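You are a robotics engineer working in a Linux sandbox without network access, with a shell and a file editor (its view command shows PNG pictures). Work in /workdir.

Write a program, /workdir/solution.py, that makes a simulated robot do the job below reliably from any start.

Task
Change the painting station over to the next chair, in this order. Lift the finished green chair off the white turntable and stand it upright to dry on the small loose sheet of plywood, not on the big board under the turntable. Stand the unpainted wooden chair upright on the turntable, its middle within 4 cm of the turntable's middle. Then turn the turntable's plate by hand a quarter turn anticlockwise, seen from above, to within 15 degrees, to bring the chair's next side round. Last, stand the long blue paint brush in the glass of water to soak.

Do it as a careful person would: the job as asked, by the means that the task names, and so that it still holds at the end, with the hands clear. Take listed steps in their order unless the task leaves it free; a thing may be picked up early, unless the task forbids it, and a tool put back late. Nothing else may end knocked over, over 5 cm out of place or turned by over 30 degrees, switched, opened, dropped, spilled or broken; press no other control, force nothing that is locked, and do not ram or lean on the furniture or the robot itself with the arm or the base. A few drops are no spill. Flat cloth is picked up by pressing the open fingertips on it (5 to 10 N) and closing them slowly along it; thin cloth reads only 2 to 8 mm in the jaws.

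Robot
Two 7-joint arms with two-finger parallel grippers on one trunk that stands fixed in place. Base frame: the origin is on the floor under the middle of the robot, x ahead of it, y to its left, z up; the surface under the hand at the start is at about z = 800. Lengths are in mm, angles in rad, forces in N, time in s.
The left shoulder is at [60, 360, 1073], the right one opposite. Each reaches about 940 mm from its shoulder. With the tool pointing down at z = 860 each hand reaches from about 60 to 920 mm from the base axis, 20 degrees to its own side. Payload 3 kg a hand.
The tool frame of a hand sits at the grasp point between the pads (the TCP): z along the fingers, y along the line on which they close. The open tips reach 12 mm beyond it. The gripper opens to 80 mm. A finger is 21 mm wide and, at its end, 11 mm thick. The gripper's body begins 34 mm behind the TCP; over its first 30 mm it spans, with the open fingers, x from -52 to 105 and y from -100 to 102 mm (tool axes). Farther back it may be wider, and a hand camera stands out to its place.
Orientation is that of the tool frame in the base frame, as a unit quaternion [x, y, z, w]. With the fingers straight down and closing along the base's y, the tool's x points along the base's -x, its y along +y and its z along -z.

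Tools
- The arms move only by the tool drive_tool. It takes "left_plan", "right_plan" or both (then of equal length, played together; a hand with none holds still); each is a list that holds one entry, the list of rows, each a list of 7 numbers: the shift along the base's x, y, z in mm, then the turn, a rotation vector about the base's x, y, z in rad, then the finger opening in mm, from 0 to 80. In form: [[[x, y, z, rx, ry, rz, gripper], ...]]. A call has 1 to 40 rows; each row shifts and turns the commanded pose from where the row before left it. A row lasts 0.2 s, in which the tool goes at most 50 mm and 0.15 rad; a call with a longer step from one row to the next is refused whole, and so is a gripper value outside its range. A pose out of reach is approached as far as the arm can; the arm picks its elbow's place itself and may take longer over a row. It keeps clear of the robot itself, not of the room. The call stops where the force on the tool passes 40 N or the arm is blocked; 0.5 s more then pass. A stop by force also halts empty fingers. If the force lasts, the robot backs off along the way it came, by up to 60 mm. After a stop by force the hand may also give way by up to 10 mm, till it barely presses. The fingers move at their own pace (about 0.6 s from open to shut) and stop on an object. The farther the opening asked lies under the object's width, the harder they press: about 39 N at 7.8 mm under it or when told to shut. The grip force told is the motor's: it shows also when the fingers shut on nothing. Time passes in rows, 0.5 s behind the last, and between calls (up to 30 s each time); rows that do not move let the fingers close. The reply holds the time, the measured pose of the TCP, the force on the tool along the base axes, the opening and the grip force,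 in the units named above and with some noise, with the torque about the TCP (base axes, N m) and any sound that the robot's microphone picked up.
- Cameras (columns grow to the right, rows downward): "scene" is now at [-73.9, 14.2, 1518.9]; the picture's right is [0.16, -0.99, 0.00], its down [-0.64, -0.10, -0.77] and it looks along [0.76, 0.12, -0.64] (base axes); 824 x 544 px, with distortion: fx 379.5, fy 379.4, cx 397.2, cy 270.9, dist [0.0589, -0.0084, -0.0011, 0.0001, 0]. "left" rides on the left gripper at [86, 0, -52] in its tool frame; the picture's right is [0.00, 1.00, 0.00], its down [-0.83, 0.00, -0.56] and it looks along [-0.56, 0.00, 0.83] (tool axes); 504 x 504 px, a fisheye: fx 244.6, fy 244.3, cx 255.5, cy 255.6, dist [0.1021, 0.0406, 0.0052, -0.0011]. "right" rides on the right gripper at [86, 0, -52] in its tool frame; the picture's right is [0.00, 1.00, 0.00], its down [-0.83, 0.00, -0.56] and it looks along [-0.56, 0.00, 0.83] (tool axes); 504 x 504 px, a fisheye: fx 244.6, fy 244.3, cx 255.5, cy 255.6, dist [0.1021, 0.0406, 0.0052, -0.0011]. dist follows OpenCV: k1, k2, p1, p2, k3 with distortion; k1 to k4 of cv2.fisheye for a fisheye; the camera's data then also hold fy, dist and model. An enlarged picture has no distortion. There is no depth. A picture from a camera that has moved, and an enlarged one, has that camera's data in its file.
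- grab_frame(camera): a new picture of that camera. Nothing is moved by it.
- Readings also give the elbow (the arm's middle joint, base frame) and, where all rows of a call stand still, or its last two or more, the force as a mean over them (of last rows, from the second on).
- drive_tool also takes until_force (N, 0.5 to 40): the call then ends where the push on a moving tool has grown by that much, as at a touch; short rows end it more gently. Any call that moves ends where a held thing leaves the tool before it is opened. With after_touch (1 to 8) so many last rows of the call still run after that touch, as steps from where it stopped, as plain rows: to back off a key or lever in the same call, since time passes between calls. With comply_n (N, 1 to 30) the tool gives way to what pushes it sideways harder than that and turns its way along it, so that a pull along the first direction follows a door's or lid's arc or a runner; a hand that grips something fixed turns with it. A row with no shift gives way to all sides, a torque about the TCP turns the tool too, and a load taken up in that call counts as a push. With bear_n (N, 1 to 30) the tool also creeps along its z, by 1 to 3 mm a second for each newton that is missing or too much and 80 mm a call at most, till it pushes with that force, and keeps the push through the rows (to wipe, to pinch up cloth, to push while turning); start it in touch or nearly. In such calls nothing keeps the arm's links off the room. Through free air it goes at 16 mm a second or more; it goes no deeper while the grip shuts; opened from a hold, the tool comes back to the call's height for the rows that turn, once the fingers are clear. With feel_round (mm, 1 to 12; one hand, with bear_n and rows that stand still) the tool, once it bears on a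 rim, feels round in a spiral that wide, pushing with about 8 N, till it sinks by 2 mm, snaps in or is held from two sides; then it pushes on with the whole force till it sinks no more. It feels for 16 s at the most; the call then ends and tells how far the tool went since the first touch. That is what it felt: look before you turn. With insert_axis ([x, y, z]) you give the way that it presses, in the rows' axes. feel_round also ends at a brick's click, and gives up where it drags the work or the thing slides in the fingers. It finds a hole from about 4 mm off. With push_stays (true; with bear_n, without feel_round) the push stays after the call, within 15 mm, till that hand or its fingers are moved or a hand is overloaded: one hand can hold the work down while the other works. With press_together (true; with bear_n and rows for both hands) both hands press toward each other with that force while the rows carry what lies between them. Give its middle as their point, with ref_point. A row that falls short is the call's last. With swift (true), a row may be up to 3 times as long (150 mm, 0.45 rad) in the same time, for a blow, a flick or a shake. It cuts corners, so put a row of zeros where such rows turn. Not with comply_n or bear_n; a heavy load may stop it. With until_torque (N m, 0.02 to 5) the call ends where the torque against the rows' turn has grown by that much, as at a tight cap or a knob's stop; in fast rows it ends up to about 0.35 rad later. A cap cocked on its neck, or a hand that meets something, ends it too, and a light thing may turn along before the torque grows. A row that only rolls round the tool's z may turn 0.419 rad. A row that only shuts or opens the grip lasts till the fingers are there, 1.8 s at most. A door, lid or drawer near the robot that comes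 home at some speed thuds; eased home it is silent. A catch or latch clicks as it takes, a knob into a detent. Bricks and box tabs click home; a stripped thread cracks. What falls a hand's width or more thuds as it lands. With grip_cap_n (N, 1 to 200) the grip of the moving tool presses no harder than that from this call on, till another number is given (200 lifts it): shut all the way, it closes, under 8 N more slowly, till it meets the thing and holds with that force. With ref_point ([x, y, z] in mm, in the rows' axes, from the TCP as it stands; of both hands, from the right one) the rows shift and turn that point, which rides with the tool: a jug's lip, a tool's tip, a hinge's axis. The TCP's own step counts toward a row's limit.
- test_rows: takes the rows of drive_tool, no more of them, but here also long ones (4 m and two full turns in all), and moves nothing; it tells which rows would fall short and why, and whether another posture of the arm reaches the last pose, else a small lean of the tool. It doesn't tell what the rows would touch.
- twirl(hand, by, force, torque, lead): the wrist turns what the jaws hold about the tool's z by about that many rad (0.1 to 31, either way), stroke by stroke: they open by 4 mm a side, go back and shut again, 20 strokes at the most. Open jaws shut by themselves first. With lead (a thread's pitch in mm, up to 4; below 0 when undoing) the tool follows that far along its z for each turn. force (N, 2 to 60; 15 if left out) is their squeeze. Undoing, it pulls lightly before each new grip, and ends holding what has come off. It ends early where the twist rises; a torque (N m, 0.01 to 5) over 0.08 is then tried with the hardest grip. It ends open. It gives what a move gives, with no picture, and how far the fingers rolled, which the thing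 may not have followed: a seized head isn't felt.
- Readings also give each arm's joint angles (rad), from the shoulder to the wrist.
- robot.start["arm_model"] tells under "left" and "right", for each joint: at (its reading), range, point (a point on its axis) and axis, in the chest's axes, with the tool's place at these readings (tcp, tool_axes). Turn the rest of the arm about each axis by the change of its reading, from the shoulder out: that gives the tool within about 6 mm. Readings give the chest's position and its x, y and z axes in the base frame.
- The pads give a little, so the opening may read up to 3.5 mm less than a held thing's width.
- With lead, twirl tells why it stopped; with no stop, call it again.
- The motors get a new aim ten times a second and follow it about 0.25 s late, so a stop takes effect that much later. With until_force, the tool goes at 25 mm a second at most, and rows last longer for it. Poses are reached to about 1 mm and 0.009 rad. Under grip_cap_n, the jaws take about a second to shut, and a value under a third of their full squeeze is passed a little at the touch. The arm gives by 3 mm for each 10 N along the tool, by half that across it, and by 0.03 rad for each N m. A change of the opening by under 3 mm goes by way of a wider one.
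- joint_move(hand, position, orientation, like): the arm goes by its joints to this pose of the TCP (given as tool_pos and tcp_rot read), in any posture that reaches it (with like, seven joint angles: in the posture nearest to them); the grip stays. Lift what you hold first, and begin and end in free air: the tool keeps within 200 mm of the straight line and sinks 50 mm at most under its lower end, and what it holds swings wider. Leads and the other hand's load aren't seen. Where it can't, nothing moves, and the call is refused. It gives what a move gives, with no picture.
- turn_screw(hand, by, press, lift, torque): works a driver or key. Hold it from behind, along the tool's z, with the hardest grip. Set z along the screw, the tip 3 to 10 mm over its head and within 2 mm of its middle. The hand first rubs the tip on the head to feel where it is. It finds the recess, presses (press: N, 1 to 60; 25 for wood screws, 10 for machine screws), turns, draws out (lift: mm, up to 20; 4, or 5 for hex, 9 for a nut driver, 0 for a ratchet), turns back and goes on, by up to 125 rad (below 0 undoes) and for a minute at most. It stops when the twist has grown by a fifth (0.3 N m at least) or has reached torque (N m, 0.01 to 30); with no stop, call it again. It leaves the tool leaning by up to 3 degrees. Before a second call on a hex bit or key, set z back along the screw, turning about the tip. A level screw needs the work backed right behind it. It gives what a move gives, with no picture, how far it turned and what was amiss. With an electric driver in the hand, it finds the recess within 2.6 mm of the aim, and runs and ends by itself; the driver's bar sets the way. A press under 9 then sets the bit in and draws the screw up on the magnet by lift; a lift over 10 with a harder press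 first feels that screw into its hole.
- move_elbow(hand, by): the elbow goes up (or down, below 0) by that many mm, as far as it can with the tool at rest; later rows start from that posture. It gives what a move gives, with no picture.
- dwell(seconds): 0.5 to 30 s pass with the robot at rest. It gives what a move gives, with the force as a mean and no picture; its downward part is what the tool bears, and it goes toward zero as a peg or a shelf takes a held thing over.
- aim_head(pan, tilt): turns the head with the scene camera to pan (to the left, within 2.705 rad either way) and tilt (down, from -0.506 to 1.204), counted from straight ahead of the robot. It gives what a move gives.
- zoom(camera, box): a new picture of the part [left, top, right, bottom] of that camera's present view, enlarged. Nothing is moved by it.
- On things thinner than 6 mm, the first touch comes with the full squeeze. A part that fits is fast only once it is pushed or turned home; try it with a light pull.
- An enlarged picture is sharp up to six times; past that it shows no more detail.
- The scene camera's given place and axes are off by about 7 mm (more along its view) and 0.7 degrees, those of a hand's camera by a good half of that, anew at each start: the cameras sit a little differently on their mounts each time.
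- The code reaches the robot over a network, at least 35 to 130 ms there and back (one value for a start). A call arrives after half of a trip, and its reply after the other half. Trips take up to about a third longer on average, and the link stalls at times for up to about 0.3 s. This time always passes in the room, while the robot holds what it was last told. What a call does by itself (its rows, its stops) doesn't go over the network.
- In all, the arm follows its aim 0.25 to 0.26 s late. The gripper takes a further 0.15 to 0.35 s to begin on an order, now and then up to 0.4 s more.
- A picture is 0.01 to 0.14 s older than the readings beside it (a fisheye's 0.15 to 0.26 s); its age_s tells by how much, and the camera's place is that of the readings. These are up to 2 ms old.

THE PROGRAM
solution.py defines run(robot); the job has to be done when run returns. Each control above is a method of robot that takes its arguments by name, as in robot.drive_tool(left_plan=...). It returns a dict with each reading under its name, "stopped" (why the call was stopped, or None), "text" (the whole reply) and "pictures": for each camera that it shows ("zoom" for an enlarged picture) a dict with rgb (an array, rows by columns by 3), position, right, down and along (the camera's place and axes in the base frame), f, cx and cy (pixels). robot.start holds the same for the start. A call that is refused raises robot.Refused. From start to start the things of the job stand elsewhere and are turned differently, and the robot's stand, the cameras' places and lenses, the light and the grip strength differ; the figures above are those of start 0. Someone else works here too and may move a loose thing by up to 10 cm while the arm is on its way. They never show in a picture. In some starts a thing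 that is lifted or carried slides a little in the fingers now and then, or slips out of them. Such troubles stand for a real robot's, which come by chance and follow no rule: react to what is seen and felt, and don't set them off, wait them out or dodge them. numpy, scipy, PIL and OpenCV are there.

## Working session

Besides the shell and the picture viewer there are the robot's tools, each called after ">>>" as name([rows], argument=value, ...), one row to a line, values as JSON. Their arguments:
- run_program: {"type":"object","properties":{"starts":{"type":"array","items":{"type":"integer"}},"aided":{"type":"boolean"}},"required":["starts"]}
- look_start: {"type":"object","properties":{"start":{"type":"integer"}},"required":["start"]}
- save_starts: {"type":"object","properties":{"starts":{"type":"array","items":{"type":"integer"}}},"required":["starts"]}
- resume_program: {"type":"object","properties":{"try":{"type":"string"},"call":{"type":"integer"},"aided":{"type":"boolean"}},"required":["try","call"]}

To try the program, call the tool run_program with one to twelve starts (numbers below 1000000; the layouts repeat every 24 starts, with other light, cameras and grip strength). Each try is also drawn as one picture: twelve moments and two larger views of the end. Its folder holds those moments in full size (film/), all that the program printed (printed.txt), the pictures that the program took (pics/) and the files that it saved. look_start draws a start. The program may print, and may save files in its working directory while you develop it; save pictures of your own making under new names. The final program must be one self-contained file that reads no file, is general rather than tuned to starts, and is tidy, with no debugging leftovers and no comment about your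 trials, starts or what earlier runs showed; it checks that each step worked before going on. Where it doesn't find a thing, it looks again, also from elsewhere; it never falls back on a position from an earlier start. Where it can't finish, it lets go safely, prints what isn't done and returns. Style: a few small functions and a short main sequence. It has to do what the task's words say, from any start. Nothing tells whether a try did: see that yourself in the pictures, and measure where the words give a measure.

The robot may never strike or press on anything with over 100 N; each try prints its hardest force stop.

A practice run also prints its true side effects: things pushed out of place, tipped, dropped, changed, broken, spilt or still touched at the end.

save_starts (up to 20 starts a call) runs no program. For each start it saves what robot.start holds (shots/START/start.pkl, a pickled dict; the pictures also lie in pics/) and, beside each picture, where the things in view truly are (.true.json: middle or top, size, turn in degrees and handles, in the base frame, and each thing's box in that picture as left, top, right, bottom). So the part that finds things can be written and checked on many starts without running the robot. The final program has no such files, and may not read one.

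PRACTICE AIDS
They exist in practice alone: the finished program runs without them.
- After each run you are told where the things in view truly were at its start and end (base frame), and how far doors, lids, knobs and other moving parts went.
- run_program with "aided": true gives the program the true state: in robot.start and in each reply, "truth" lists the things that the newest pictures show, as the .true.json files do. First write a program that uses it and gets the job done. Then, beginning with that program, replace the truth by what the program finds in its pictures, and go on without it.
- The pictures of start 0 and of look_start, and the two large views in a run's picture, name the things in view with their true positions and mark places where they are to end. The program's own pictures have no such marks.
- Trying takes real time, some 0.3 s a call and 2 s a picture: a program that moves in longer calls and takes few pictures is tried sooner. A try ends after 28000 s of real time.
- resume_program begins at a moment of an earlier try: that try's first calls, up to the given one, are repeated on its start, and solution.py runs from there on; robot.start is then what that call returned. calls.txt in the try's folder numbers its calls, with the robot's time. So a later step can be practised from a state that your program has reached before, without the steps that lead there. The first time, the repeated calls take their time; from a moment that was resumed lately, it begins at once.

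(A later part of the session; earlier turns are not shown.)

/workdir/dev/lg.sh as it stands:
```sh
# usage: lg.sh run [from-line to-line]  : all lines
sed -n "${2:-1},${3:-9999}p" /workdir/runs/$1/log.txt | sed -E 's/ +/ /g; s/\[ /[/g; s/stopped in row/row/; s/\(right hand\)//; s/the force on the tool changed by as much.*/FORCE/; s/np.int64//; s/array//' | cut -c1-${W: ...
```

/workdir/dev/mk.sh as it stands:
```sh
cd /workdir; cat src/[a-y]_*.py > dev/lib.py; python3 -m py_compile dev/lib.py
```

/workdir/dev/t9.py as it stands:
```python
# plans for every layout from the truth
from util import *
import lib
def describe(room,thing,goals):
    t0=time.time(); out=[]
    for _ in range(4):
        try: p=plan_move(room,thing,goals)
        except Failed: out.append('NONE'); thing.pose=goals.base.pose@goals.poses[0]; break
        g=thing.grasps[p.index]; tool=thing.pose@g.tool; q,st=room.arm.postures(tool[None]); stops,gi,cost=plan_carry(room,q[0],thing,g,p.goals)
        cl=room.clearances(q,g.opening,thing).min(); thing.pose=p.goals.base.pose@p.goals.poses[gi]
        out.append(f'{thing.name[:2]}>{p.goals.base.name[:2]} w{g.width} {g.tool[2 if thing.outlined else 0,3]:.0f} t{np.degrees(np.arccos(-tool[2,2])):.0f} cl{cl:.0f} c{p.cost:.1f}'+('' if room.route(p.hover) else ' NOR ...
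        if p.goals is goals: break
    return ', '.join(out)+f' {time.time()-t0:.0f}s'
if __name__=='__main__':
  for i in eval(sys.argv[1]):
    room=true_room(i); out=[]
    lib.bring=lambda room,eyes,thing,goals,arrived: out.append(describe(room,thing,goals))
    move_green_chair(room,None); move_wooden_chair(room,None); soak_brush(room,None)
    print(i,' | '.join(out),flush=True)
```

```bash
cd /workdir/dev; (OMP_NUM_THREADS=1 timeout 570 python t9.py "range(12)" > /tmp/a0.txt &  OMP_NUM_THREADS=1 timeout 570 python t9.py "range(12,24)" > /tmp/a1.txt; wait); cat /tmp/a0.txt /tmp/a1.txt; cat dbg.sh
```

```text
0 gr>pl w67 63 t30 cl20 c3.3 2s | wo>tu w67 128 t66 cl18 c3.4 5s | br>gl w6 -37 t0 cl38 c1.2 5s
1 gr>pl w8 140 t31 cl6 c1.8 2s | wo>tu w67 63 t60 cl16 c3.2 2s | br>bo w6 73 t15 cl9 c4.8, br>gl w6 -37 t0 cl37 c1.0 19s
2 gr>pl w8 127 t90 cl28 c1.5 3s | wo>tu w8 144 t17 cl10 c1.7 2s | br>bo w6 28 t15 cl14 c4.8, br>gl w6 -37 t0 cl37 c1.0 23s
3 gr>pl w8 140 t31 cl6 c1.8 3s | wo>tu w8 127 t90 cl28 c1.3 2s | br>bo w6 80 t0 cl38 c5.4, br>gl w6 -37 t0 cl31 c1.5 28s
4 gr>pl w8 144 t17 cl10 c1.9 3s | wo>tu w8 140 t31 cl6 c2.0 4s | br>gl w6 -37 t0 cl38 c1.1 5s
5 gr>pl w67 141 t39 cl6 c2.9 3s | wo>tu w8 140 t31 cl6 c3.4 3s | br>bo w6 35 t0 cl37 c4.2, br>gl w6 -37 t0 cl31 c1.3 20s
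6 gr>pl w67 129 t84 cl15 c3.4 3s | wo>tu w67 128 t66 cl18 c1.9 2s | br>gl w6 -30 t15 cl26 c2.6 2s
7 gr>pl w67 127 t99 cl27 c2.7 3s | wo>tu w8 140 t31 cl6 c2.1 2s | br>gl w6 -30 t15 cl26 c3.1 3s
8 gr>pl w67 144 t24 cl11 c2.0 3s | wo>tu w8 140 t31 cl6 c1.9 2s | br>gl w6 -20 t0 cl16 c3.5 2s
9 gr>pl w67 144 t6 cl11 c2.0 3s | wo>tu w8 144 t17 cl10 c1.7 2s | br>gl w6 -30 t15 cl22 c2.5 3s
10 gr>pl w8 127 t90 cl28 c1.6 2s | wo>tu w8 144 t17 cl10 c1.6 2s | br>gl w6 -30 t15 cl26 c2.4 2s
11 gr>pl w8 145 t9 cl10 c1.5 2s | wo>tu w8 145 t9 cl10 c1.5 1s | br>gl w6 -44 t15 cl26 c2.5 2s
12 gr>pl w8 145 t9 cl10 c1.5 3s | wo>tu w8 140 t31 cl6 c2.7 2s | br>gl w6 -37 t0 cl19 c1.4 3s
13 gr>pl w67 63 t60 cl16 c3.4 3s | wo>tu w8 144 t17 cl10 c1.7 3s | br>bo w6 53 t15 cl15 c4.6, br>gl w6 -37 t0 cl37 c1.0 19s
14 gr>pl w8 144 t17 cl10 c1.5 3s | wo>tu w8 145 t9 cl10 c1.6 2s | br>gl w6 -37 t0 cl38 c1.0 3s
15 gr>pl w8 144 t17 cl10 c1.6 3s | wo>tu w8 144 t17 cl10 c1.6 2s | br>gl w6 -44 t15 cl8 c4.3 2s
16 gr>pl w67 141 t39 cl6 c2.4 3s | wo>tu w8 144 t17 cl10 c2.6 2s | br>gl w6 -37 t0 cl17 c4.3 3s
17 gr>pl w8 144 t17 cl10 c1.5 3s | wo>tu w8 144 t17 cl10 c1.6 2s | br>gl w6 -20 t0 cl28 c3.1 3s
18 gr>pl w8 140 t31 cl6 c2.1 3s | wo>tu w8 127 t90 cl22 c2.9 2s | br>gl w6 -55 t30 cl11 c6.4 26s
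19 gr>pl w8 140 t31 cl6 c3.1 3s | wo>tu w67 63 t45 cl17 c3.2 4s | br>gl w6 -37 t0 cl28 c1.3 3s
20 gr>pl w67 141 t39 cl6 c2.5 4s | wo>tu w8 144 t17 cl10 c1.9 4s | br>gl w6 -30 t15 cl26 c2.4 3s
21 gr>pl w67 144 t24 cl11 c2.0 3s | wo>tu w67 141 t39 cl6 c2.7 4s | br>gl w6 -37 t0 cl38 c1.1 4s
22 gr>pl w8 144 t17 cl10 c1.5 3s | wo>tu w8 144 t17 cl10 c1.6 2s | br>bo w6 80 t0 cl7 c6.7, br>gl w6 -37 t0 cl37 c1.2 26s
23 gr>pl w67 63 t60 cl16 c2.6 6s | wo>tu w67 128 t66 cl16 c2.9 3s | br>gl w6 -30 t15 cl15 c3.1 2s
cd /workdir; sh dev/mk.sh && cat dev/lib.py dev/z_debug.py > solution.py && python3 -m py_compile solution.py && python3 -m pyflakes solution.py 2>/dev/null
```

```bash
cd /workdir; sh dev/dbg.sh
```

```text
(no output)
```

>>> run_program(starts=[104,107,108,112,113,115,116,117,114,118,101,103])

```text
start 104: the program ran to its end; ended at 265 s after 107 calls; force stops 0; side effects: none; picture: runs/012_start104/film.png
truly, at the start (base frame, mm): finished model chair middle [941.0, -296.0, 965.0], turned -106.0 degrees; plywood sheet middle [348.0, 219.0, 804.0], turned 98.0 degrees; small wooden chair middle [606.0, -438.0, 885.0], turned 82.0 degrees; turntable top [874.0, -341.0, 880.0], turned -180.0 degrees; turntable plate middle [874.0, -341.0, 872.0], turned to 0.0 degrees (shut 0.0, open 90.0); blue art brush middle [421.0, -382.0, 805.0], turned 106.0 degrees; rinsing glass middle [369.0, -178.0, 846.0], turned -147.0 degrees; teach arm upper link middle [813.0, 108.0, 927.0], turned to -0.0 degrees (shut 0.0, open 60.0); teach arm fore link middle [804.0, 83.0, 890.0], turned to 0.0 degrees (shut 0.0, open 100.0)
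truly, at the end (base frame, mm): finished model chair middle [345.0, 211.0, 894.0], turned -7.0 degrees; plywood sheet middle [348.0, 219.0, 804.0], turned 98.0 degrees; small wooden chair middle [871.0, -342.0, 965.0], turned -121.0 degrees; turntable plate middle [874.0, -341.0, 872.0], turned to 88.9 degrees (shut 0.0, open 90.0); blue art brush middle [332.0, -181.0, 901.0], turned 3.0 degrees; rinsing glass middle [369.0, -178.0, 846.0], turned -147.0 degrees
truly, parts that move: turntable plate turns from 0 (shut) to 90 (open) degrees: 0 at the start, 0 to 89 on the way, 88.9 at the end; teach arm upper link turns from 0 (shut) to 60 (open) degrees: -0 at the start, -0 to -0 on the way, -0 at the end; teach arm fore link turns from 0 (shut) to 100 (open) degrees: 0 at the start, 0 to 0 on the way, 0 at the end; teach arm hand turns from 0 (shut) to 110 (open) degrees: 0 at the start, 0 to 0 on the way, 0 at the end; teach arm swivel turns from 0 (shut) to -45 (open) degrees: -0 at the start, -0 to -0 on the way, -0 at the end; turntable knob turns from -135 (shut) to 135 (open) degrees: -0 at the start, -0 to -0 on the way, -0 at the end; yellow play button slides from 0 (shut) to 1 (open) mm: -0 at the start, -0 to -0 on the way, -0 at the end; power switch turns from 0 (shut) to 28 (open) degrees: 0 at the start, 0 to 0 on the way, 0 at the end
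Done: stand the green chair on the plywood sheet
Done: stand the wooden chair on the turntable
Done: turn the plate a quarter turn
Done: stand the brush in the glass

start 107: the program ran to its end; ended at 260 s after 103 calls; force stops 0; side effects: none; picture: runs/012_start107/film.png
truly, at the start (base frame, mm): finished model chair middle [818.0, -353.0, 965.0], turned -128.0 degrees; plywood sheet middle [329.0, 203.0, 804.0], turned -163.0 degrees; small wooden chair middle [647.0, -368.0, 885.0], turned -99.0 degrees; turntable top [873.0, -341.0, 880.0], turned 180.0 degrees; turntable plate middle [873.0, -341.0, 872.0], turned to -0.0 degrees (shut 0.0, open 90.0); blue art brush middle [409.0, -238.0, 805.0], turned -13.0 degrees; rinsing glass middle [232.0, -136.0, 846.0], turned -93.0 degrees; teach arm upper link middle [813.0, 108.0, 927.0], turned to -0.0 degrees (shut 0.0, open 60.0); teach arm fore link middle [804.0, 82.0, 890.0], turned to 0.0 degrees (shut 0.0, open 100.0); lid of the green paint middle [520.0, 295.0, 845.0], turned 180.0 degrees; lid of the blue paint middle [600.0, 295.0, 845.0], turned 180.0 degrees; pot of green paint middle [520.0, 295.0, 823.0], turned 180.0 degrees; teach arm swivel middle [837.0, 132.0, 884.0], turned to -0.0 degrees (shut 0.0, open -45.0); teach arm hand middle [799.0, 98.0, 838.0], turned to 0.0 degrees (shut 0.0, open 110.0); lid of the red paint middle [680.0, 295.0, 845.0], turned 180.0 degrees; pot of blue paint middle [600.0, 295.0, 823.0], turned 180.0 degrees
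truly, at the end (base frame, mm): finished model chair middle [323.0, 201.0, 894.0], turned -43.0 degrees; plywood sheet middle [329.0, 203.0, 804.0], turned -163.0 degrees; small wooden chair middle [873.0, -341.0, 965.0], turned 2.0 degrees; turntable top [873.0, -341.0, 880.0], turned -88.0 degrees; turntable plate middle [873.0, -341.0, 872.0], turned to 91.7 degrees (shut 0.0, open 90.0); blue art brush middle [196.0, -126.0, 901.0], turned -17.0 degrees; rinsing glass middle [232.0, -136.0, 846.0], turned -93.0 degrees
truly, parts that move: turntable plate turns from 0 (shut) to 90 (open) degrees: -0 at the start, -0 to 91.7 on the way, 91.7 at the end; teach arm upper link turns from 0 (shut) to 60 (open) degrees: -0 at the start, -0 to -0 on the way, -0 at the end; teach arm fore link turns from 0 (shut) to 100 (open) degrees: 0 at the start, 0 to 0 on the way, 0 at the end; teach arm swivel turns from 0 (shut) to -45 (open) degrees: -0 at the start, -0 to -0 on the way, -0 at the end; teach arm hand turns from 0 (shut) to 110 (open) degrees: 0 at the start, 0 to 0 on the way, 0 at the end; turntable knob turns from -135 (shut) to 135 (open) degrees: -0 at the start, -0 to -0 on the way, -0 at the end
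Done: stand the green chair on the plywood sheet
Done: stand the wooden chair on the turntable
Done: turn the plate a quarter turn
Done: stand the brush in the glass

start 108: the program ran to its end; ended at 252 s after 104 calls; force stops 0; side effects: none; picture: runs/012_start108/film.png
truly, at the start (base frame, mm): finished model chair middle [868.0, -314.0, 965.0], turned -137.0 degrees; plywood sheet middle [386.0, 308.0, 804.0], turned -63.0 degrees; small wooden chair middle [679.0, -469.0, 885.0], turned -140.0 degrees; turntable top [924.0, -341.0, 880.0], turned -180.0 degrees; turntable plate middle [924.0, -341.0, 872.0], turned to 0.0 degrees (shut 0.0, open 90.0); blue art brush middle [486.0, -35.0, 805.0], turned 12.0 degrees; rinsing glass middle [483.0, -201.0, 846.0], turned 154.0 degrees; lid of the green paint middle [570.0, 295.0, 845.0], turned 180.0 degrees; lid of the blue paint middle [650.0, 295.0, 845.0], turned 180.0 degrees; teach arm upper link middle [863.0, 108.0, 927.0], turned to -0.0 degrees (shut 0.0, open 60.0); pot of green paint middle [570.0, 295.0, 823.0], turned 180.0 degrees; teach arm fore link middle [854.0, 83.0, 890.0], turned to 0.0 degrees (shut 0.0, open 100.0); pot of blue paint middle [650.0, 295.0, 823.0], turned 180.0 degrees
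truly, at the end (base frame, mm): finished model chair middle [380.0, 307.0, 894.0], turned -63.0 degrees; plywood sheet middle [386.0, 308.0, 804.0], turned -63.0 degrees; small wooden chair middle [921.0, -342.0, 965.0], turned 30.0 degrees; turntable top [924.0, -341.0, 880.0], turned -91.0 degrees; turntable plate middle [924.0, -341.0, 872.0], turned to 89.2 degrees (shut 0.0, open 90.0); blue art brush middle [463.0, -232.0, 901.0], turned 58.0 degrees; rinsing glass middle [483.0, -201.0, 846.0], turned 154.0 degrees; teach arm upper link middle [863.0, 108.0, 927.0], turned to -0.0 degrees (shut 0.0, open 60.0); teach arm fore link middle [854.0, 83.0, 890.0], turned to 0.0 degrees (shut 0.0, open 100.0); teach arm hand middle [849.0, 99.0, 838.0], turned to 0.0 degrees (shut 0.0, open 110.0); lid of the green paint middle [570.0, 295.0, 845.0], turned 180.0 degrees; teach arm swivel middle [887.0, 133.0, 884.0], turned to -0.0 degrees (shut 0.0, open -45.0); lid of the blue paint middle [650.0, 295.0, 845.0], turned 180.0 degrees
truly, parts that move: turntable plate turns from 0 (shut) to 90 (open) degrees: 0 at the start, 0 to 89.3 on the way, 89.2 at the end; teach arm upper link turns from 0 (shut) to 60 (open) degrees: -0 at the start, -0 to -0 on the way, -0 at the end; teach arm fore link turns from 0 (shut) to 100 (open) degrees: 0 at the start, 0 to 0 on the way, 0 at the end; teach arm hand turns from 0 (shut) to 110 (open) degrees: 0 at the start, 0 to 0 on the way, 0 at the end; teach arm swivel turns from 0 (shut) to -45 (open) degrees: -0 at the start, -0 to -0 on the way, -0 at the end; turntable knob turns from -135 (shut) to 135 (open) degrees: -0 at the start, -0 to -0 on the way, -0 at the end; yellow play button slides from 0 (shut) to 1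 (open) mm: -0 at the start, -0 to -0 on the way, -0 at the end; power switch turns from 0 (shut) to 28 (open) degrees: 0 at the start, 0 to 0 on the way, 0 at the end
Done: stand the green chair on the plywood sheet
Done: stand the wooden chair on the turntable
Done: turn the plate a quarter turn
Done: stand the brush in the glass

start 112: the program ran to its end; ended at 262 s after 107 calls; force stops 0; side effects: none; picture: runs/012_start112/film.png
truly, at the start (base frame, mm): finished model chair middle [969.0, -377.0, 965.0], turned -120.0 degrees; plywood sheet middle [435.0, 11.0, 804.0], turned -42.0 degrees; small wooden chair middle [702.0, -475.0, 885.0], turned 69.0 degrees; turntable top [924.0, -391.0, 880.0], turned -180.0 degrees; turntable plate middle [924.0, -391.0, 872.0], turned to 0.0 degrees (shut 0.0, open 90.0); blue art brush middle [340.0, -424.0, 805.0], turned 139.0 degrees; rinsing glass middle [494.0, -346.0, 846.0], turned 62.0 degrees; lid of the green paint middle [570.0, 245.0, 845.0], turned 180.0 degrees
truly, at the end (base frame, mm): finished model chair middle [433.0, 18.0, 894.0], turned -161.0 degrees; plywood sheet middle [435.0, 11.0, 804.0], turned -42.0 degrees; small wooden chair middle [923.0, -389.0, 965.0], turned -81.0 degrees; turntable top [924.0, -391.0, 880.0], turned -93.0 degrees; turntable plate middle [924.0, -391.0, 872.0], turned to 87.0 degrees (shut 0.0, open 90.0); blue art brush middle [464.0, -368.0, 901.0], turned 35.0 degrees; rinsing glass middle [494.0, -346.0, 846.0], turned 62.0 degrees; teach arm fore link middle [854.0, 33.0, 890.0], turned to 0.0 degrees (shut 0.0, open 100.0); teach arm upper link middle [863.0, 58.0, 927.0], turned to -0.0 degrees (shut 0.0, open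 60.0)
truly, parts that move: turntable plate turns from 0 (shut) to 90 (open) degrees: 0 at the start, 0 to 87 on the way, 87 at the end; teach arm upper link turns from 0 (shut) to 60 (open) degrees: -0 at the start, -0 to -0 on the way, -0 at the end; teach arm fore link turns from 0 (shut) to 100 (open) degrees: 0 at the start, 0 to 0 on the way, 0 at the end; teach arm hand turns from 0 (shut) to 110 (open) degrees: 0 at the start, 0 to 0 on the way, 0 at the end; teach arm swivel turns from 0 (shut) to -45 (open) degrees: -0 at the start, -0 to -0 on the way, -0 at the end; turntable knob turns from -135 (shut) to 135 (open) degrees: -0 at the start, -0 to -0 on the way, -0 at the end; yellow play button slides from 0 (shut) to 1 (open) mm: -0 at the start, -0 to -0 on the way, -0 at the end; power switch turns from 0 (shut) to 28 (open) degrees: 0 at the start, 0 to 0 on the way, 0 at the end
Done: stand the green chair on the plywood sheet
Done: stand the wooden chair on the turntable
Done: turn the plate a quarter turn
Done: stand the brush in the glass

start 113: the program ran to its end; ended at 646 s after 175 calls; force stops 0; side effects: chair tipped; picture: runs/012_start113/film.png
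truly, at the start (base frame, mm): finished model chair middle [917.0, -345.0, 965.0], turned -11.0 degrees; plywood sheet middle [426.0, 226.0, 804.0], turned 90.0 degrees; small wooden chair middle [669.0, -425.0, 885.0], turned -77.0 degrees; turntable top [924.0, -391.0, 880.0], turned -180.0 degrees; turntable plate middle [924.0, -391.0, 872.0], turned to 0.0 degrees (shut 0.0, open 90.0); blue art brush middle [416.0, -419.0, 805.0], turned 83.0 degrees; rinsing glass middle [458.0, 2.0, 846.0], turned 135.0 degrees; teach arm upper link middle [863.0, 58.0, 927.0], turned to -0.0 degrees (shut 0.0, open 60.0); teach arm fore link middle [854.0, 33.0, 890.0], turned to 0.0 degrees (shut 0.0, open 100.0); lid of the blue paint middle [650.0, 245.0, 845.0], turned 180.0 degrees; lid of the green paint middle [570.0, 245.0, 845.0], turned 180.0 degrees; lid of the red paint middle [730.0, 245.0, 845.0], turned 180.0 degrees; teach arm swivel middle [887.0, 83.0, 884.0], turned to -0.0 degrees (shut 0.0, open -45.0); pot of blue paint middle [650.0, 245.0, 823.0], turned 180.0 degrees; pot of green paint middle [570.0, 245.0, 823.0], turned 180.0 degrees; teach arm hand middle [849.0, 49.0, 838.0], turned to 0.0 degrees (shut 0.0, open 110.0)
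truly, at the end (base frame, mm): finished model chair middle [428.0, 222.0, 894.0], turned 45.0 degrees; plywood sheet middle [426.0, 226.0, 804.0], turned 90.0 degrees; small wooden chair middle [717.0, -385.0, 877.0], turned -5.0 degrees; turntable top [924.0, -391.0, 880.0], turned 143.0 degrees; turntable plate middle [924.0, -391.0, 872.0], turned to -37.0 degrees (shut 0.0, open 90.0); blue art brush middle [416.0, -419.0, 805.0], turned 83.0 degrees; rinsing glass middle [458.0, 2.0, 846.0], turned 135.0 degrees; lid of the green paint middle [570.0, 245.0, 845.0], turned 180.0 degrees; pot of green paint middle [570.0, 245.0, 823.0], turned 180.0 degrees; model table middle [610.0, 475.0, 850.0], turned 172.0 degrees; lid of the blue paint middle [650.0, 245.0, 845.0], turned 180.0 degrees; pot of blue paint middle [650.0, 245.0, 823.0], turned 180.0 degrees
truly, parts that move: turntable plate turns from 0 (shut) to 90 (open) degrees: 0 at the start, -37 to 0 on the way, -37 at the end; teach arm upper link turns from 0 (shut) to 60 (open) degrees: -0 at the start, -0 to -0 on the way, -0 at the end; teach arm fore link turns from 0 (shut) to 100 (open) degrees: 0 at the start, 0 to 0 on the way, 0 at the end; teach arm swivel turns from 0 (shut) to -45 (open) degrees: -0 at the start, -0 to -0 on the way, -0 at the end; teach arm hand turns from 0 (shut) to 110 (open) degrees: 0 at the start, 0 to 0 on the way, 0 at the end; turntable knob turns from -135 (shut) to 135 (open) degrees: -0 at the start, -0 to -0 on the way, -0 at the end; yellow play button slides from 0 (shut) to 1 (open) mm: -0 at the start, -0 to -0 on the way, -0 at the end; power switch turns from 0 (shut) to 28 (open) degrees: 0 at the start, 0 to 0 on the way, 0 at the end
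Done: stand the green chair on the plywood sheet
Trying again: the wooden chair did not come to rest where it should
Gave up: the wooden chair was not found. Not done: stand the wooden chair on the turntable; turn the plate a quarter turn; stand the brush in the glass

start 115: the program ran to its end; ended at 934 s after 278 calls; force stops 0; side effects: none; picture: runs/012_start115/film.png
truly, at the start (base frame, mm): finished model chair middle [943.0, -333.0, 965.0], turned 8.0 degrees; plywood sheet middle [429.0, 147.0, 804.0], turned 83.0 degrees; small wooden chair middle [671.0, -419.0, 885.0], turned 53.0 degrees; turntable top [974.0, -341.0, 880.0], turned -180.0 degrees; turntable plate middle [974.0, -341.0, 872.0], turned to 0.0 degrees (shut 0.0, open 90.0); blue art brush middle [496.0, -353.0, 805.0], turned 105.0 degrees; rinsing glass middle [490.0, -104.0, 846.0], turned -170.0 degrees; lid of the green paint middle [620.0, 295.0, 845.0], turned 180.0 degrees
truly, at the end (base frame, mm): finished model chair middle [439.0, 175.0, 894.0], turned 54.0 degrees; plywood sheet middle [429.0, 147.0, 804.0], turned 83.0 degrees; small wooden chair middle [973.0, -342.0, 965.0], turned 32.0 degrees; turntable plate middle [974.0, -341.0, 872.0], turned to 89.5 degrees (shut 0.0, open 90.0); blue art brush middle [454.0, -93.0, 901.0], turned -20.0 degrees; rinsing glass middle [490.0, -104.0, 846.0], turned -170.0 degrees; grey elbow wire middle [905.0, 94.0, 946.0]; red elbow wire middle [907.0, 98.0, 947.0]; green elbow wire middle [907.0, 100.0, 941.0]; teach arm fore link middle [904.0, 83.0, 890.0], turned to 0.0 degrees (shut 0.0, open 100.0); teach arm upper link middle [913.0, 108.0, 927.0], turned to -0.0 degrees (shut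 0.0, open 60.0)
truly, parts that move: turntable plate turns from 0 (shut) to 90 (open) degrees: 0 at the start, 0 to 89.6 on the way, 89.5 at the end; teach arm upper link turns from 0 (shut) to 60 (open) degrees: -0 at the start, -0 to -0 on the way, -0 at the end; teach arm fore link turns from 0 (shut) to 100 (open) degrees: 0 at the start, 0 to 0 on the way, 0 at the end; teach arm hand turns from 0 (shut) to 110 (open) degrees: 0 at the start, 0 to 0 on the way, 0 at the end; teach arm swivel turns from 0 (shut) to -45 (open) degrees: -0 at the start, -0 to -0 on the way, -0 at the end; power switch turns from 0 (shut) to 28 (open) degrees: 0 at the start, 0 to 0 on the way, 0 at the end; yellow play button slides from 0 (shut) to 1 (open) mm: -0 at the start, -0 to -0 on the way, -0 at the end; turntable knob turns from -135 (shut) to 135 (open) degrees: -0 at the start, -0 to -0 on the way, -0 at the end
Trying again: the hand was stopped: stopped in row 21 (right hand): the held thing left the tool; the commanded pose is now the measured one
Done: stand the green chair on the plywood sheet
Trying again: the hand was stopped: stopped in row 9 (right hand): the held thing left the tool; the commanded pose is now the measured one
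Trying again: the hand was stopped: stopped in row 19 (right hand): the held thing left the tool; the commanded pose is now the measured one
Trying again: there is no way to set the wooden chair down
Done: stand the wooden chair on the turntable
Done: turn the plate a quarter turn
Trying again: the jaws closed to 0 mm, not on the brush
Done: stand the brush in the glass

start 116: the program ran to its end; ended at 259 s after 102 calls; force stops 0; side effects: none; picture: runs/012_start116/film.png
truly, at the start (base frame, mm): finished model chair middle [993.0, -338.0, 965.0], turned -92.0 degrees; plywood sheet middle [381.0, 180.0, 804.0], turned 98.0 degrees; small wooden chair middle [597.0, -388.0, 885.0], turned 146.0 degrees; turntable top [924.0, -391.0, 880.0], turned -180.0 degrees; turntable plate middle [924.0, -391.0, 872.0], turned to 0.0 degrees (shut 0.0, open 90.0); blue art brush middle [427.0, -472.0, 805.0], turned -138.0 degrees; rinsing glass middle [448.0, -143.0, 846.0], turned 108.0 degrees; teach arm upper link middle [863.0, 58.0, 927.0], turned to -0.0 degrees (shut 0.0, open 60.0); teach arm fore link middle [854.0, 33.0, 890.0], turned to 0.0 degrees (shut 0.0, open 100.0); teach arm hand middle [849.0, 49.0, 838.0], turned to 0.0 degrees (shut 0.0, open 110.0); teach arm swivel middle [887.0, 83.0, 884.0], turned to -0.0 degrees (shut 0.0, open -45.0); lid of the blue paint middle [650.0, 245.0, 845.0], turned 180.0 degrees; lid of the green paint middle [570.0, 245.0, 845.0], turned 180.0 degrees; lid of the red paint middle [730.0, 245.0, 845.0], turned 180.0 degrees; pot of blue paint middle [650.0, 245.0, 823.0], turned 180.0 degrees; pot of green paint middle [570.0, 245.0, 823.0], turned 180.0 degrees
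truly, at the end (base frame, mm): finished model chair middle [375.0, 179.0, 894.0], turned -67.0 degrees; plywood sheet middle [381.0, 180.0, 804.0], turned 98.0 degrees; small wooden chair middle [922.0, -390.0, 965.0], turned 31.0 degrees; turntable top [924.0, -391.0, 880.0], turned -89.0 degrees; turntable plate middle [924.0, -391.0, 872.0], turned to 91.1 degrees (shut 0.0, open 90.0); blue art brush middle [422.0, -116.0, 901.0], turned -46.0 degrees; rinsing glass middle [448.0, -143.0, 846.0], turned 109.0 degrees
truly, parts that move: turntable plate turns from 0 (shut) to 90 (open) degrees: 0 at the start, 0 to 91.1 on the way, 91.1 at the end; teach arm upper link turns from 0 (shut) to 60 (open) degrees: -0 at the start, -0 to -0 on the way, -0 at the end; teach arm fore link turns from 0 (shut) to 100 (open) degrees: 0 at the start, 0 to 0 on the way, 0 at the end; teach arm hand turns from 0 (shut) to 110 (open) degrees: 0 at the start, 0 to 0 on the way, 0 at the end; teach arm swivel turns from 0 (shut) to -45 (open) degrees: -0 at the start, -0 to -0 on the way, -0 at the end; turntable knob turns from -135 (shut) to 135 (open) degrees: -0 at the start, -0 to -0 on the way, -0 at the end; yellow play button slides from 0 (shut) to 1 (open) mm: -0 at the start, -0 to -0 on the way, -0 at the end; power switch turns from 0 (shut) to 28 (open) degrees: 0 at the start, 0 to 0 on the way, 0 at the end
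Done: stand the green chair on the plywood sheet
Done: stand the wooden chair on the turntable
Done: turn the plate a quarter turn
Done: stand the brush in the glass

start 117: the program ran to its end; ended at 250 s after 103 calls; force stops 0; side effects: none; picture: runs/012_start117/film.png
truly, at the start (base frame, mm): finished model chair middle [933.0, -290.0, 965.0], turned -91.0 degrees; plywood sheet middle [399.0, 164.0, 804.0], turned -81.0 degrees; small wooden chair middle [797.0, -427.0, 885.0], turned -166.0 degrees; turntable top [974.0, -341.0, 880.0], turned -180.0 degrees; turntable plate middle [974.0, -341.0, 872.0], turned to 0.0 degrees (shut 0.0, open 90.0); blue art brush middle [524.0, -115.0, 805.0], turned -30.0 degrees; rinsing glass middle [543.0, -329.0, 846.0], turned -132.0 degrees; lid of the green paint middle [620.0, 295.0, 845.0], turned 180.0 degrees; pot of green paint middle [620.0, 295.0, 823.0], turned 180.0 degrees; lid of the blue paint middle [700.0, 295.0, 845.0], turned 180.0 degrees
truly, at the end (base frame, mm): finished model chair middle [392.0, 159.0, 894.0], turned -36.0 degrees; plywood sheet middle [399.0, 164.0, 804.0], turned -81.0 degrees; small wooden chair middle [971.0, -339.0, 965.0], turned -14.0 degrees; turntable top [974.0, -341.0, 880.0], turned -90.0 degrees; turntable plate middle [974.0, -341.0, 872.0], turned to 89.7 degrees (shut 0.0, open 90.0); blue art brush middle [517.0, -356.0, 901.0], turned 42.0 degrees; rinsing glass middle [543.0, -329.0, 846.0], turned -132.0 degrees
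truly, parts that move: turntable plate turns from 0 (shut) to 90 (open) degrees: 0 at the start, -0.3 to 89.7 on the way, 89.7 at the end; teach arm upper link turns from 0 (shut) to 60 (open) degrees: -0 at the start, -0 to -0 on the way, -0 at the end; teach arm fore link turns from 0 (shut) to 100 (open) degrees: 0 at the start, 0 to 0 on the way, 0 at the end; teach arm hand turns from 0 (shut) to 110 (open) degrees: 0 at the start, 0 to 0 on the way, 0 at the end; teach arm swivel turns from 0 (shut) to -45 (open) degrees: -0 at the start, -0 to -0 on the way, -0 at the end; turntable knob turns from -135 (shut) to 135 (open) degrees: -0 at the start, -0 to -0 on the way, -0 at the end; yellow play button slides from 0 (shut) to 1 (open) mm: -0 at the start, -0 to -0 on the way, -0 at the end; power switch turns from 0 (shut) to 28 (open) degrees: 0 at the start, 0 to 0 on the way, 0 at the end
Done: stand the green chair on the plywood sheet
Done: stand the wooden chair on the turntable
Done: turn the plate a quarter turn
Done: stand the brush in the glass

start 114: the program ran to its end; ended at 411 s after 162 calls; force stops 0; side effects: none; picture: runs/012_start114/film.png
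truly, at the start (base frame, mm): finished model chair middle [958.0, -354.0, 965.0], turned -39.0 degrees; plywood sheet middle [299.0, 202.0, 804.0], turned 23.0 degrees; small wooden chair middle [698.0, -445.0, 885.0], turned -45.0 degrees; turntable top [874.0, -341.0, 880.0], turned 180.0 degrees; turntable plate middle [874.0, -341.0, 872.0], turned to -0.0 degrees (shut 0.0, open 90.0); blue art brush middle [351.0, -333.0, 805.0], turned 20.0 degrees; rinsing glass middle [459.0, -66.0, 846.0], turned -70.0 degrees; teach arm upper link middle [813.0, 108.0, 927.0], turned to -0.0 degrees (shut 0.0, open 60.0); teach arm fore link middle [804.0, 83.0, 890.0], turned to 0.0 degrees (shut 0.0, open 100.0)
truly, at the end (base frame, mm): finished model chair middle [298.0, 198.0, 894.0], turned 38.0 degrees; plywood sheet middle [299.0, 202.0, 804.0], turned 23.0 degrees; small wooden chair middle [873.0, -338.0, 965.0], turned 45.0 degrees; turntable top [874.0, -341.0, 880.0], turned -90.0 degrees; turntable plate middle [874.0, -341.0, 872.0], turned to 90.1 degrees (shut 0.0, open 90.0); blue art brush middle [432.0, -40.0, 901.0], turned -43.0 degrees; rinsing glass middle [459.0, -66.0, 846.0], turned -70.0 degrees
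truly, parts that move: turntable plate turns from 0 (shut) to 90 (open) degrees: -0 at the start, -0 to 90.1 on the way, 90.1 at the end; teach arm upper link turns from 0 (shut) to 60 (open) degrees: -0 at the start, -0 to -0 on the way, -0 at the end; teach arm fore link turns from 0 (shut) to 100 (open) degrees: 0 at the start, 0 to 0 on the way, 0 at the end; teach arm hand turns from 0 (shut) to 110 (open) degrees: 0 at the start, 0 to 0 on the way, 0 at the end; teach arm swivel turns from 0 (shut) to -45 (open) degrees: -0 at the start, -0 to -0 on the way, -0 at the end; turntable knob turns from -135 (shut) to 135 (open) degrees: -0 at the start, -0 to -0 on the way, -0 at the end; yellow play button slides from 0 (shut) to 1 (open) mm: -0 at the start, -0 to -0 on the way, -0 at the end
Done: stand the green chair on the plywood sheet
Done: stand the wooden chair on the turntable
Done: turn the plate a quarter turn
Done: stand the brush in the glass

start 118: the program ran to its end; ended at 418 s after 160 calls; force stops 0; side effects: none; picture: runs/012_start118/film.png
truly, at the start (base frame, mm): finished model chair middle [931.0, -262.0, 965.0], turned -16.0 degrees; plywood sheet middle [438.0, 131.0, 804.0], turned 167.0 degrees; small wooden chair middle [679.0, -350.0, 885.0], turned -141.0 degrees; turntable top [924.0, -341.0, 880.0], turned -180.0 degrees; turntable plate middle [924.0, -341.0, 872.0], turned to 0.0 degrees (shut 0.0, open 90.0); blue art brush middle [323.0, -196.0, 805.0], turned -56.0 degrees; rinsing glass middle [505.0, -266.0, 846.0], turned -100.0 degrees; teach arm upper link middle [863.0, 108.0, 927.0], turned to -0.0 degrees (shut 0.0, open 60.0); teach arm fore link middle [854.0, 83.0, 890.0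], turned to 0.0 degrees (shut 0.0, open 100.0); teach arm hand middle [849.0, 99.0, 838.0], turned to 0.0 degrees (shut 0.0, open 110.0); teach arm swivel middle [887.0, 133.0, 884.0], turned to -0.0 degrees (shut 0.0, open -45.0); lid of the green paint middle [570.0, 295.0, 845.0], turned 180.0 degrees; lid of the blue paint middle [650.0, 295.0, 845.0], turned 180.0 degrees; yellow signal wire middle [919.0, 92.0, 868.0]
truly, at the end (base frame, mm): finished model chair middle [441.0, 124.0, 894.0], turned 32.0 degrees; plywood sheet middle [438.0, 131.0, 804.0], turned 167.0 degrees; small wooden chair middle [923.0, -343.0, 965.0], turned 31.0 degrees; turntable top [924.0, -341.0, 880.0], turned -89.0 degrees; turntable plate middle [924.0, -341.0, 872.0], turned to 91.2 degrees (shut 0.0, open 90.0); blue art brush middle [485.0, -297.0, 901.0], turned 56.0 degrees; rinsing glass middle [505.0, -266.0, 846.0], turned -100.0 degrees; teach arm fore link middle [854.0, 83.0, 890.0], turned to 0.0 degrees (shut 0.0, open 100.0); teach arm upper link middle [863.0, 108.0, 927.0], turned to -0.0 degrees (shut 0.0, open 60.0); teach arm hand middle [849.0, 99.0, 838.0], turned to 0.0 degrees (shut 0.0, open 110.0)
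truly, parts that move: turntable plate turns from 0 (shut) to 90 (open) degrees: 0 at the start, -0.2 to 91.2 on the way, 91.2 at the end; teach arm upper link turns from 0 (shut) to 60 (open) degrees: -0 at the start, -0 to -0 on the way, -0 at the end; teach arm fore link turns from 0 (shut) to 100 (open) degrees: 0 at the start, 0 to 0 on the way, 0 at the end; teach arm hand turns from 0 (shut) to 110 (open) degrees: 0 at the start, 0 to 0 on the way, 0 at the end; teach arm swivel turns from 0 (shut) to -45 (open) degrees: -0 at the start, -0 to -0 on the way, -0 at the end; turntable knob turns from -135 (shut) to 135 (open) degrees: -0 at the start, -0 to -0 on the way, -0 at the end; yellow play button slides from 0 (shut) to 1 (open) mm: -0 at the start, -0 to -0 on the way, -0 at the end
Done: stand the green chair on the plywood sheet
Done: stand the wooden chair on the turntable
Done: turn the plate a quarter turn
Trying again: there is no way to set the brush down
Done: stand the brush in the glass

start 101: the program ran to its end; ended at 338 s after 139 calls; force stops 0; side effects: none; picture: runs/012_start101/film.png
truly, at the start (base frame, mm): finished model chair middle [993.0, -361.0, 965.0], turned -79.0 degrees; plywood sheet middle [475.0, 21.0, 804.0], turned -23.0 degrees; small wooden chair middle [612.0, -523.0, 885.0], turned 145.0 degrees; turntable top [924.0, -391.0, 880.0], turned -180.0 degrees; turntable plate middle [924.0, -391.0, 872.0], turned to 0.0 degrees (shut 0.0, open 90.0); blue art brush middle [416.0, -476.0, 805.0], turned 127.0 degrees; rinsing glass middle [502.0, -245.0, 846.0], turned -108.0 degrees; lid of the green paint middle [570.0, 245.0, 845.0], turned 180.0 degrees
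truly, at the end (base frame, mm): finished model chair middle [472.0, 28.0, 894.0], turned -127.0 degrees; plywood sheet middle [475.0, 21.0, 804.0], turned -23.0 degrees; small wooden chair middle [921.0, -388.0, 965.0], turned -88.0 degrees; turntable top [924.0, -391.0, 880.0], turned -89.0 degrees; turntable plate middle [924.0, -391.0, 872.0], turned to 91.0 degrees (shut 0.0, open 90.0); blue art brush middle [486.0, -279.0, 902.0], turned 58.0 degrees; rinsing glass middle [502.0, -245.0, 846.0], turned -108.0 degrees; teach arm upper link middle [863.0, 58.0, 927.0], turned to -0.0 degrees (shut 0.0, open 60.0); teach arm fore link middle [854.0, 33.0, 890.0], turned to 0.0 degrees (shut 0.0, open 100.0); teach arm hand middle [849.0, 49.0, 838.0], turned to 0.0 degrees (shut 0.0, open 110.0); teach arm swivel middle [887.0, 83.0, 884.0], turned to -0.0 degrees (shut 0.0, open -45.0); lid of the green paint middle [570.0, 245.0, 845.0], turned 180.0 degrees; yellow signal wire middle [919.0, 42.0, 868.0]; lid of the blue paint middle [650.0, 245.0, 845.0], turned 180.0 degrees; green signal wire middle [923.0, 48.0, 863.0]
truly, parts that move: turntable plate turns from 0 (shut) to 90 (open) degrees: 0 at the start, 0 to 91.1 on the way, 91 at the end; teach arm upper link turns from 0 (shut) to 60 (open) degrees: -0 at the start, -0 to -0 on the way, -0 at the end; teach arm fore link turns from 0 (shut) to 100 (open) degrees: 0 at the start, 0 to 0 on the way, 0 at the end; teach arm hand turns from 0 (shut) to 110 (open) degrees: 0 at the start, 0 to 0 on the way, 0 at the end; teach arm swivel turns from 0 (shut) to -45 (open) degrees: -0 at the start, -0 to -0 on the way, -0 at the end; turntable knob turns from -135 (shut) to 135 (open) degrees: -0 at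 the start, -0 to -0 on the way, -0 at the end; yellow play button slides from 0 (shut) to 1 (open) mm: -0 at the start, -0 to -0 on the way, -0 at the end; power switch turns from 0 (shut) to 28 (open) degrees: 0 at the start, 0 to 0 on the way, 0 at the end
Done: stand the green chair on the plywood sheet
Done: stand the wooden chair on the turntable
Done: turn the plate a quarter turn
Done: stand the brush in the glass

start 103: the program ran to its end; ended at 337 s after 136 calls; force stops 0; side effects: none; picture: runs/012_start103/film.png
truly, at the start (base frame, mm): finished model chair middle [1000.0, -316.0, 965.0], turned -114.0 degrees; plywood sheet middle [325.0, 71.0, 804.0], turned 112.0 degrees; small wooden chair middle [749.0, -451.0, 885.0], turned 105.0 degrees; turntable top [924.0, -341.0, 880.0], turned -180.0 degrees; turntable plate middle [924.0, -341.0, 872.0], turned to 0.0 degrees (shut 0.0, open 90.0); blue art brush middle [327.0, -149.0, 805.0], turned 149.0 degrees; rinsing glass middle [500.0, -272.0, 846.0], turned 100.0 degrees; teach arm upper link middle [863.0, 108.0, 927.0], turned to -0.0 degrees (shut 0.0, open 60.0); teach arm fore link middle [854.0, 83.0, 890.0], turned to 0.0 degrees (shut 0.0, open 100.0); lid of the green paint middle [570.0, 295.0, 845.0], turned 180.0 degrees; lid of the blue paint middle [650.0, 295.0, 845.0], turned 180.0 degrees; teach arm swivel middle [887.0, 133.0, 884.0], turned to -0.0 degrees (shut 0.0, open -45.0); teach arm hand middle [849.0, 99.0, 838.0], turned to 0.0 degrees (shut 0.0, open 110.0); pot of green paint middle [570.0, 295.0, 823.0], turned 180.0 degrees; lid of the red paint middle [730.0, 295.0, 845.0], turned 180.0 degrees; pot of blue paint middle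 [650.0, 295.0, 823.0], turned 180.0 degrees
truly, at the end (base frame, mm): finished model chair middle [321.0, 66.0, 894.0], turned -99.0 degrees; plywood sheet middle [325.0, 71.0, 804.0], turned 112.0 degrees; small wooden chair middle [922.0, -341.0, 965.0], turned -76.0 degrees; turntable top [924.0, -341.0, 880.0], turned -91.0 degrees; turntable plate middle [924.0, -341.0, 872.0], turned to 89.4 degrees (shut 0.0, open 90.0); blue art brush middle [472.0, -247.0, 902.0], turned -42.0 degrees; rinsing glass middle [500.0, -272.0, 846.0], turned 100.0 degrees; teach arm upper link middle [863.0, 108.0, 927.0], turned to -0.0 degrees (shut 0.0, open 60.0); teach arm fore link middle [854.0, 83.0, 890.0], turned to 0.0 degrees (shut 0.0, open 100.0); lid of the green paint middle [570.0, 295.0, 845.0], turned 180.0 degrees; lid of the blue paint middle [650.0, 295.0, 845.0], turned 180.0 degrees; pot of green paint middle [570.0, 295.0, 823.0], turned 180.0 degrees; teach arm hand middle [849.0, 99.0, 838.0], turned to 0.0 degrees (shut 0.0, open 110.0)
truly, parts that move: turntable plate turns from 0 (shut) to 90 (open) degrees: 0 at the start, 0 to 89.4 on the way, 89.4 at the end; teach arm upper link turns from 0 (shut) to 60 (open) degrees: -0 at the start, -0 to -0 on the way, -0 at the end; teach arm fore link turns from 0 (shut) to 100 (open) degrees: 0 at the start, 0 to 0 on the way, 0 at the end; teach arm swivel turns from 0 (shut) to -45 (open) degrees: -0 at the start, -0 to -0 on the way, -0 at the end; teach arm hand turns from 0 (shut) to 110 (open) degrees: 0 at the start, 0 to 0 on the way, 0 at the end; turntable knob turns from -135 (shut) to 135 (open) degrees: -0 at the start, -0 to -0 on the way, -0 at the end
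Done: stand the green chair on the plywood sheet
Done: stand the wooden chair on the turntable
Done: turn the plate a quarter turn
Done: stand the brush in the glass
```

```bash
cd /workdir/dev; W=200 sh lg.sh 012_start113 | awk '/Done: stand the green/{f=1} f' | head -75
```

```text
[448] SAY Done: stand the green chair on the plywood sheet
[449] PLAN wooden chair to turntable ((17), 8, ([-28. , -37.4, 143.8]), 'z', [0.2, -0.22, -0.95])
[453] #54 joint r t 158.8 [575.2 -127.3 1097. ] F [0.4 0. -0.8] w 80.0 
[454] #55 joint r t 160.7 [612.5 -391.6 1092.1] F [-0.1 -0.2 -0.3] w 80.0 
[457] #57 VIEW 12 q [-0.01, -0.1, 0.0, 2.19, -0.29, 0.86, -1.61]
[458] track brush True 0.95 [417. -423.2 803.6] yaw 82.9 tilt 0.0
[458] track wooden chair True 0.83 [669.5 -425.4 885. ] yaw -78.4 tilt 0.0
[460] #58 drive r t 164.9 [615.1 -389.3 1011.3] F [-0.8 0.1 0.2] w 44.2 
[462] #60 VIEW 13 q [-0.02, 0.01, 0.0, 2.28, -0.37, 0.67, -1.49]
[463] track brush True 0.99 [416.5 -421.5 803.6] yaw 83.5 tilt 0.0
[463] track wooden chair True 0.82 [669.5 -425.7 885. ] yaw -77.3 tilt 0.0
[465] #61 drive r t 171.1 [625.8 -408.5 942.5] F [0.1 0.3 0.3] w 44.2 {'until_force': 3} 
[468] #62 drive r t 173.3 [625.7 -408.7 942.3] F [0.4 -0.3 1.4] w 9.4 
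[468] pick ok
[471] #63 drive r t 176.6 [626. -407.9 1052.3] F [-0.5 -0.3 -0.2] w 7.9 
[474] #64 drive r t 180.0 [871.9 -384. 1052.6] F [-0.2 -0.2 2.4] w 7.8 
[477] #66 VIEW 14 q [-0.03, 0.78, 0.06, 1.02, -0.23, 1.09, -1.93]
[481] hold wooden chair shift 136.3 [894. -341.7 983.7] yaw -53.6 tilt 49.8 assumed [918.9 -389.8 995.6] yaw -63.1 tilt 0.4
[481] track turntable True 0.95 [923.5 -390.8 800. ] yaw 12.0 tilt 0.0
[484] #67 drive r t 185.3 [872.9 -383.6 1059.4] F [-0.1 0. -0.5] w 7.8 
[487] #68 drive r t 188.2 [873.2 -375.2 1060.5] F [0.1 -0.3 2.5] w 7.8 
[491] #70 VIEW 15 q [0.42, 0.75, -0.42, 1.31, -1.04, 0.88, -1.18]
[493] hold wooden chair shift 156.5 [894.4 -332.6 991.5] yaw -49.7 tilt 55.1 assumed [925. -392. 997.] yaw -62.7 tilt 0.2
[493] track turntable True 0.89 [923.5 -392.6 800. ] yaw 12.0 tilt 0.0
[496] #71 drive r t 192.8 [873.3 -375. 1060.3] F [-0.1 -1.3 2.4] w 7.8 
[499] #72 drive r t 196.0 [869.3 -368.1 1055.4] F [0. 0.4 2. ] w 7.8 
[503] #74 VIEW 16 q [0.62, 1.25, -0.76, 1.05, -1.45, 1.42, -0.75]
[504] hold wooden chair shift 0.0 [922.8 -391.9 995.6] yaw -63.3 tilt 0.3 assumed [922.8 -391.9 995.6] yaw -63.3 tilt 0.3
[505] track turntable True 0.00 [923.5 -392.6 800. ] yaw 12.0 tilt 0.0
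[508] #75 drive r t 200.1 [869.1 -368.8 1055.5] F [-0.2 1.2 3.8] w 7.8 
[509] #76 drive r t 201.1 [869.3 -368.9 1055.4] F [-0.5 0.3 0.8] w 7.8 {'until_force': 3} row 2 : FORCE
[511] #78 VIEW 17 q [0.62, 1.25, -0.77, 1.06, -1.46, 1.42, -0.74]
[513] hold wooden chair shift 0.0 [923.3 -392.5 996. ] yaw -62.8 tilt 0.1 assumed [923.3 -392.5 996. ] yaw -62.8 tilt 0.1
[515] #79 drive r t 205.0 [870. -369.9 1055.3] F [0.3 0.2 1.9] w 7.8 
[517] #80 drive r t 205.8 [870.2 -368.9 1055.2] F [-0.8 0.4 3.5] w 7.8 
[520] #82 VIEW 18 q [0.61, 1.26, -0.76, 1.04, -1.45, 1.42, -0.75]
[522] hold wooden chair shift 0.0 [924.1 -393.1 995.7] yaw -63.2 tilt 0.1 assumed [924.1 -393.1 995.7] yaw -63.2 tilt 0.1
[522] track turntable True 0.00 [923.5 -392.6 800. ] yaw 12.0 tilt 0.0
[524] #83 drive r t 209.5 [869.5 -368.1 1055.3] F [0.3 -1. 4. ] w 7.8 
[525] #84 drive r t 210.6 [869.6 -367.6 1055.1] F [-0.4 0.6 -0.1] w 7.8 {'until_force': 3} row 3 : FORCE
[528] #86 VIEW 19 q [0.62, 1.25, -0.77, 1.05, -1.46, 1.42, -0.74]
[529] hold wooden chair shift 0.0 [924.1 -391.5 995.6] yaw -62.8 tilt 0.3 assumed [924.1 -391.5 995.6] yaw -62.8 tilt 0.3
[532] #87 drive r t 214.0 [869.4 -367.6 1055.3] F [0. 0.6 1.1] w 7.8 
[532] #88 drive r t 214.8 [870.1 -369.7 1055.2] F [-0.2 0.4 3.8] w 7.8 
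[536] #90 VIEW 20 q [0.61, 1.26, -0.76, 1.04, -1.45, 1.42, -0.74]
[539] hold wooden chair shift 0.0 [923.9 -393.4 995.6] yaw -63.1 tilt 0.3 assumed [923.9 -393.4 995.6] yaw -63.1 tilt 0.3
[540] track turntable True 0.00 [923.5 -392.6 800. ] yaw 12.0 tilt 0.0
[543] #91 drive r t 218.8 [869.3 -368.8 1055.1] F [1. -0.9 3.5] w 7.8 
[544] #92 drive r t 219.8 [869. -369. 1055.1] F [-0.2 0. 1.2] w 7.8 {'until_force': 3} row 2 : FORCE
[546] #94 VIEW 21 q [0.62, 1.25, -0.76, 1.05, -1.45, 1.42, -0.74]
[548] hold wooden chair shift 0.0 [922.6 -392.7 995.4] yaw -63.3 tilt 0.2 assumed [922.6 -392.7 995.4] yaw -63.3 tilt 0.2
[548] put RAISED Failed('the wooden chair did not come to rest where it should')
[548] SAY Trying again: the wooden chair did not come to rest where it should
[550] #95 drive r t 223.3 [868.7 -370.1 1055.1] F [-0.5 0.5 2.7] w 7.8 
[555] #96 drive r t 229.7 [625.5 -357.1 1002. ] F [0.4 0. -1.4] w 7.6 
[558] #98 VIEW 22 q [0.38, 0.29, -0.36, 1.86, -0.06, 1.28, 0.06]
[560] hold wooden chair shift 0.0 [599.5 -396.8 945.3] yaw -179.5 tilt 0.4 assumed [599.5 -396.8 945.3] yaw -179.5 tilt 0.4
[560] track brush True 0.99 [415.4 -421.6 803.6] yaw 83.0 tilt 0.0
[562] #99 drive r t 233.7 [626.3 -358.5 1002. ] F [0.1 -0.4 0.5] w 7.6 
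[564] #100 drive r t 236.5 [625.7 -358.5 957.8] F [0.7 -0.2 -0.5] w 7.5 {'until_force': 3} 
[569] #101 drive r t 242.5 [626.5 -358.3 925.2] F [-0.7 0.8 -0.3] w 7.6 {'until_force': 2.2} 
[572] #103 VIEW 23 q [0.35, 0.39, -0.34, 1.92, -0.02, 1.12, 0.05]
[573] hold wooden chair shift 0.0 [600.5 -397.4 868. ] yaw -179.4 tilt 0.2 assumed [600.5 -397.4 868. ] yaw -179.4 tilt 0.2
[577] #104 drive r t 247.6 [625. -357.9 1003.9] F [0.8 -0.3 -1.7] w 7.6 
[577] #105 drive r t 248.5 [625.4 -357.8 1002.1] F [0.3 0.3 -0.6] w 7.6 
[580] #107 VIEW 24 q [0.36, 0.28, -0.34, 1.86, -0.06, 1.27, 0.05]
[581] hold wooden chair shift 0.0 [599.7 -396.9 944.7] yaw -179.5 tilt 0.2 assumed [599.7 -396.9 944.7] yaw -179.5 tilt 0.2
[582] track brush True 1.00 [415. -421.3 803.6] yaw 83.3 tilt 0.0
[583] #108 drive r t 252.3 [626.8 -359.4 1001.9] F [-0.1 -0.2 -1.1] w 7.6 
[586] #109 drive r t 255.1 [628.9 -358.6 958.9] F [-0.2 -0.2 -0.6] w 7.6 {'until_force': 3} 
[590] #110 drive r t 261.3 [625.2 -358. 924.6] F [-0.5 0.1 0.6] w 7.6 {'until_force': 2.2} 
[593] #112 VIEW 25 q [0.34, 0.38, -0.32, 1.93, -0.03, 1.1, 0.06]
[595] hold wooden chair shift 0.0 [599.2 -396.9 867.1] yaw -180.0 tilt 0.2 assumed [599.2 -396.9 867.1] yaw -180.0 tilt 0.2
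[599] #113 drive r t 267.0 [625.5 -358.6 1001.5] F [-0.3 0.7 -0.8] w 7.6 
[599] #114 drive r t 267.8 [625.6 -357.3 1002.6] F [-1. 0.6 -0.9] w 7.6 
```

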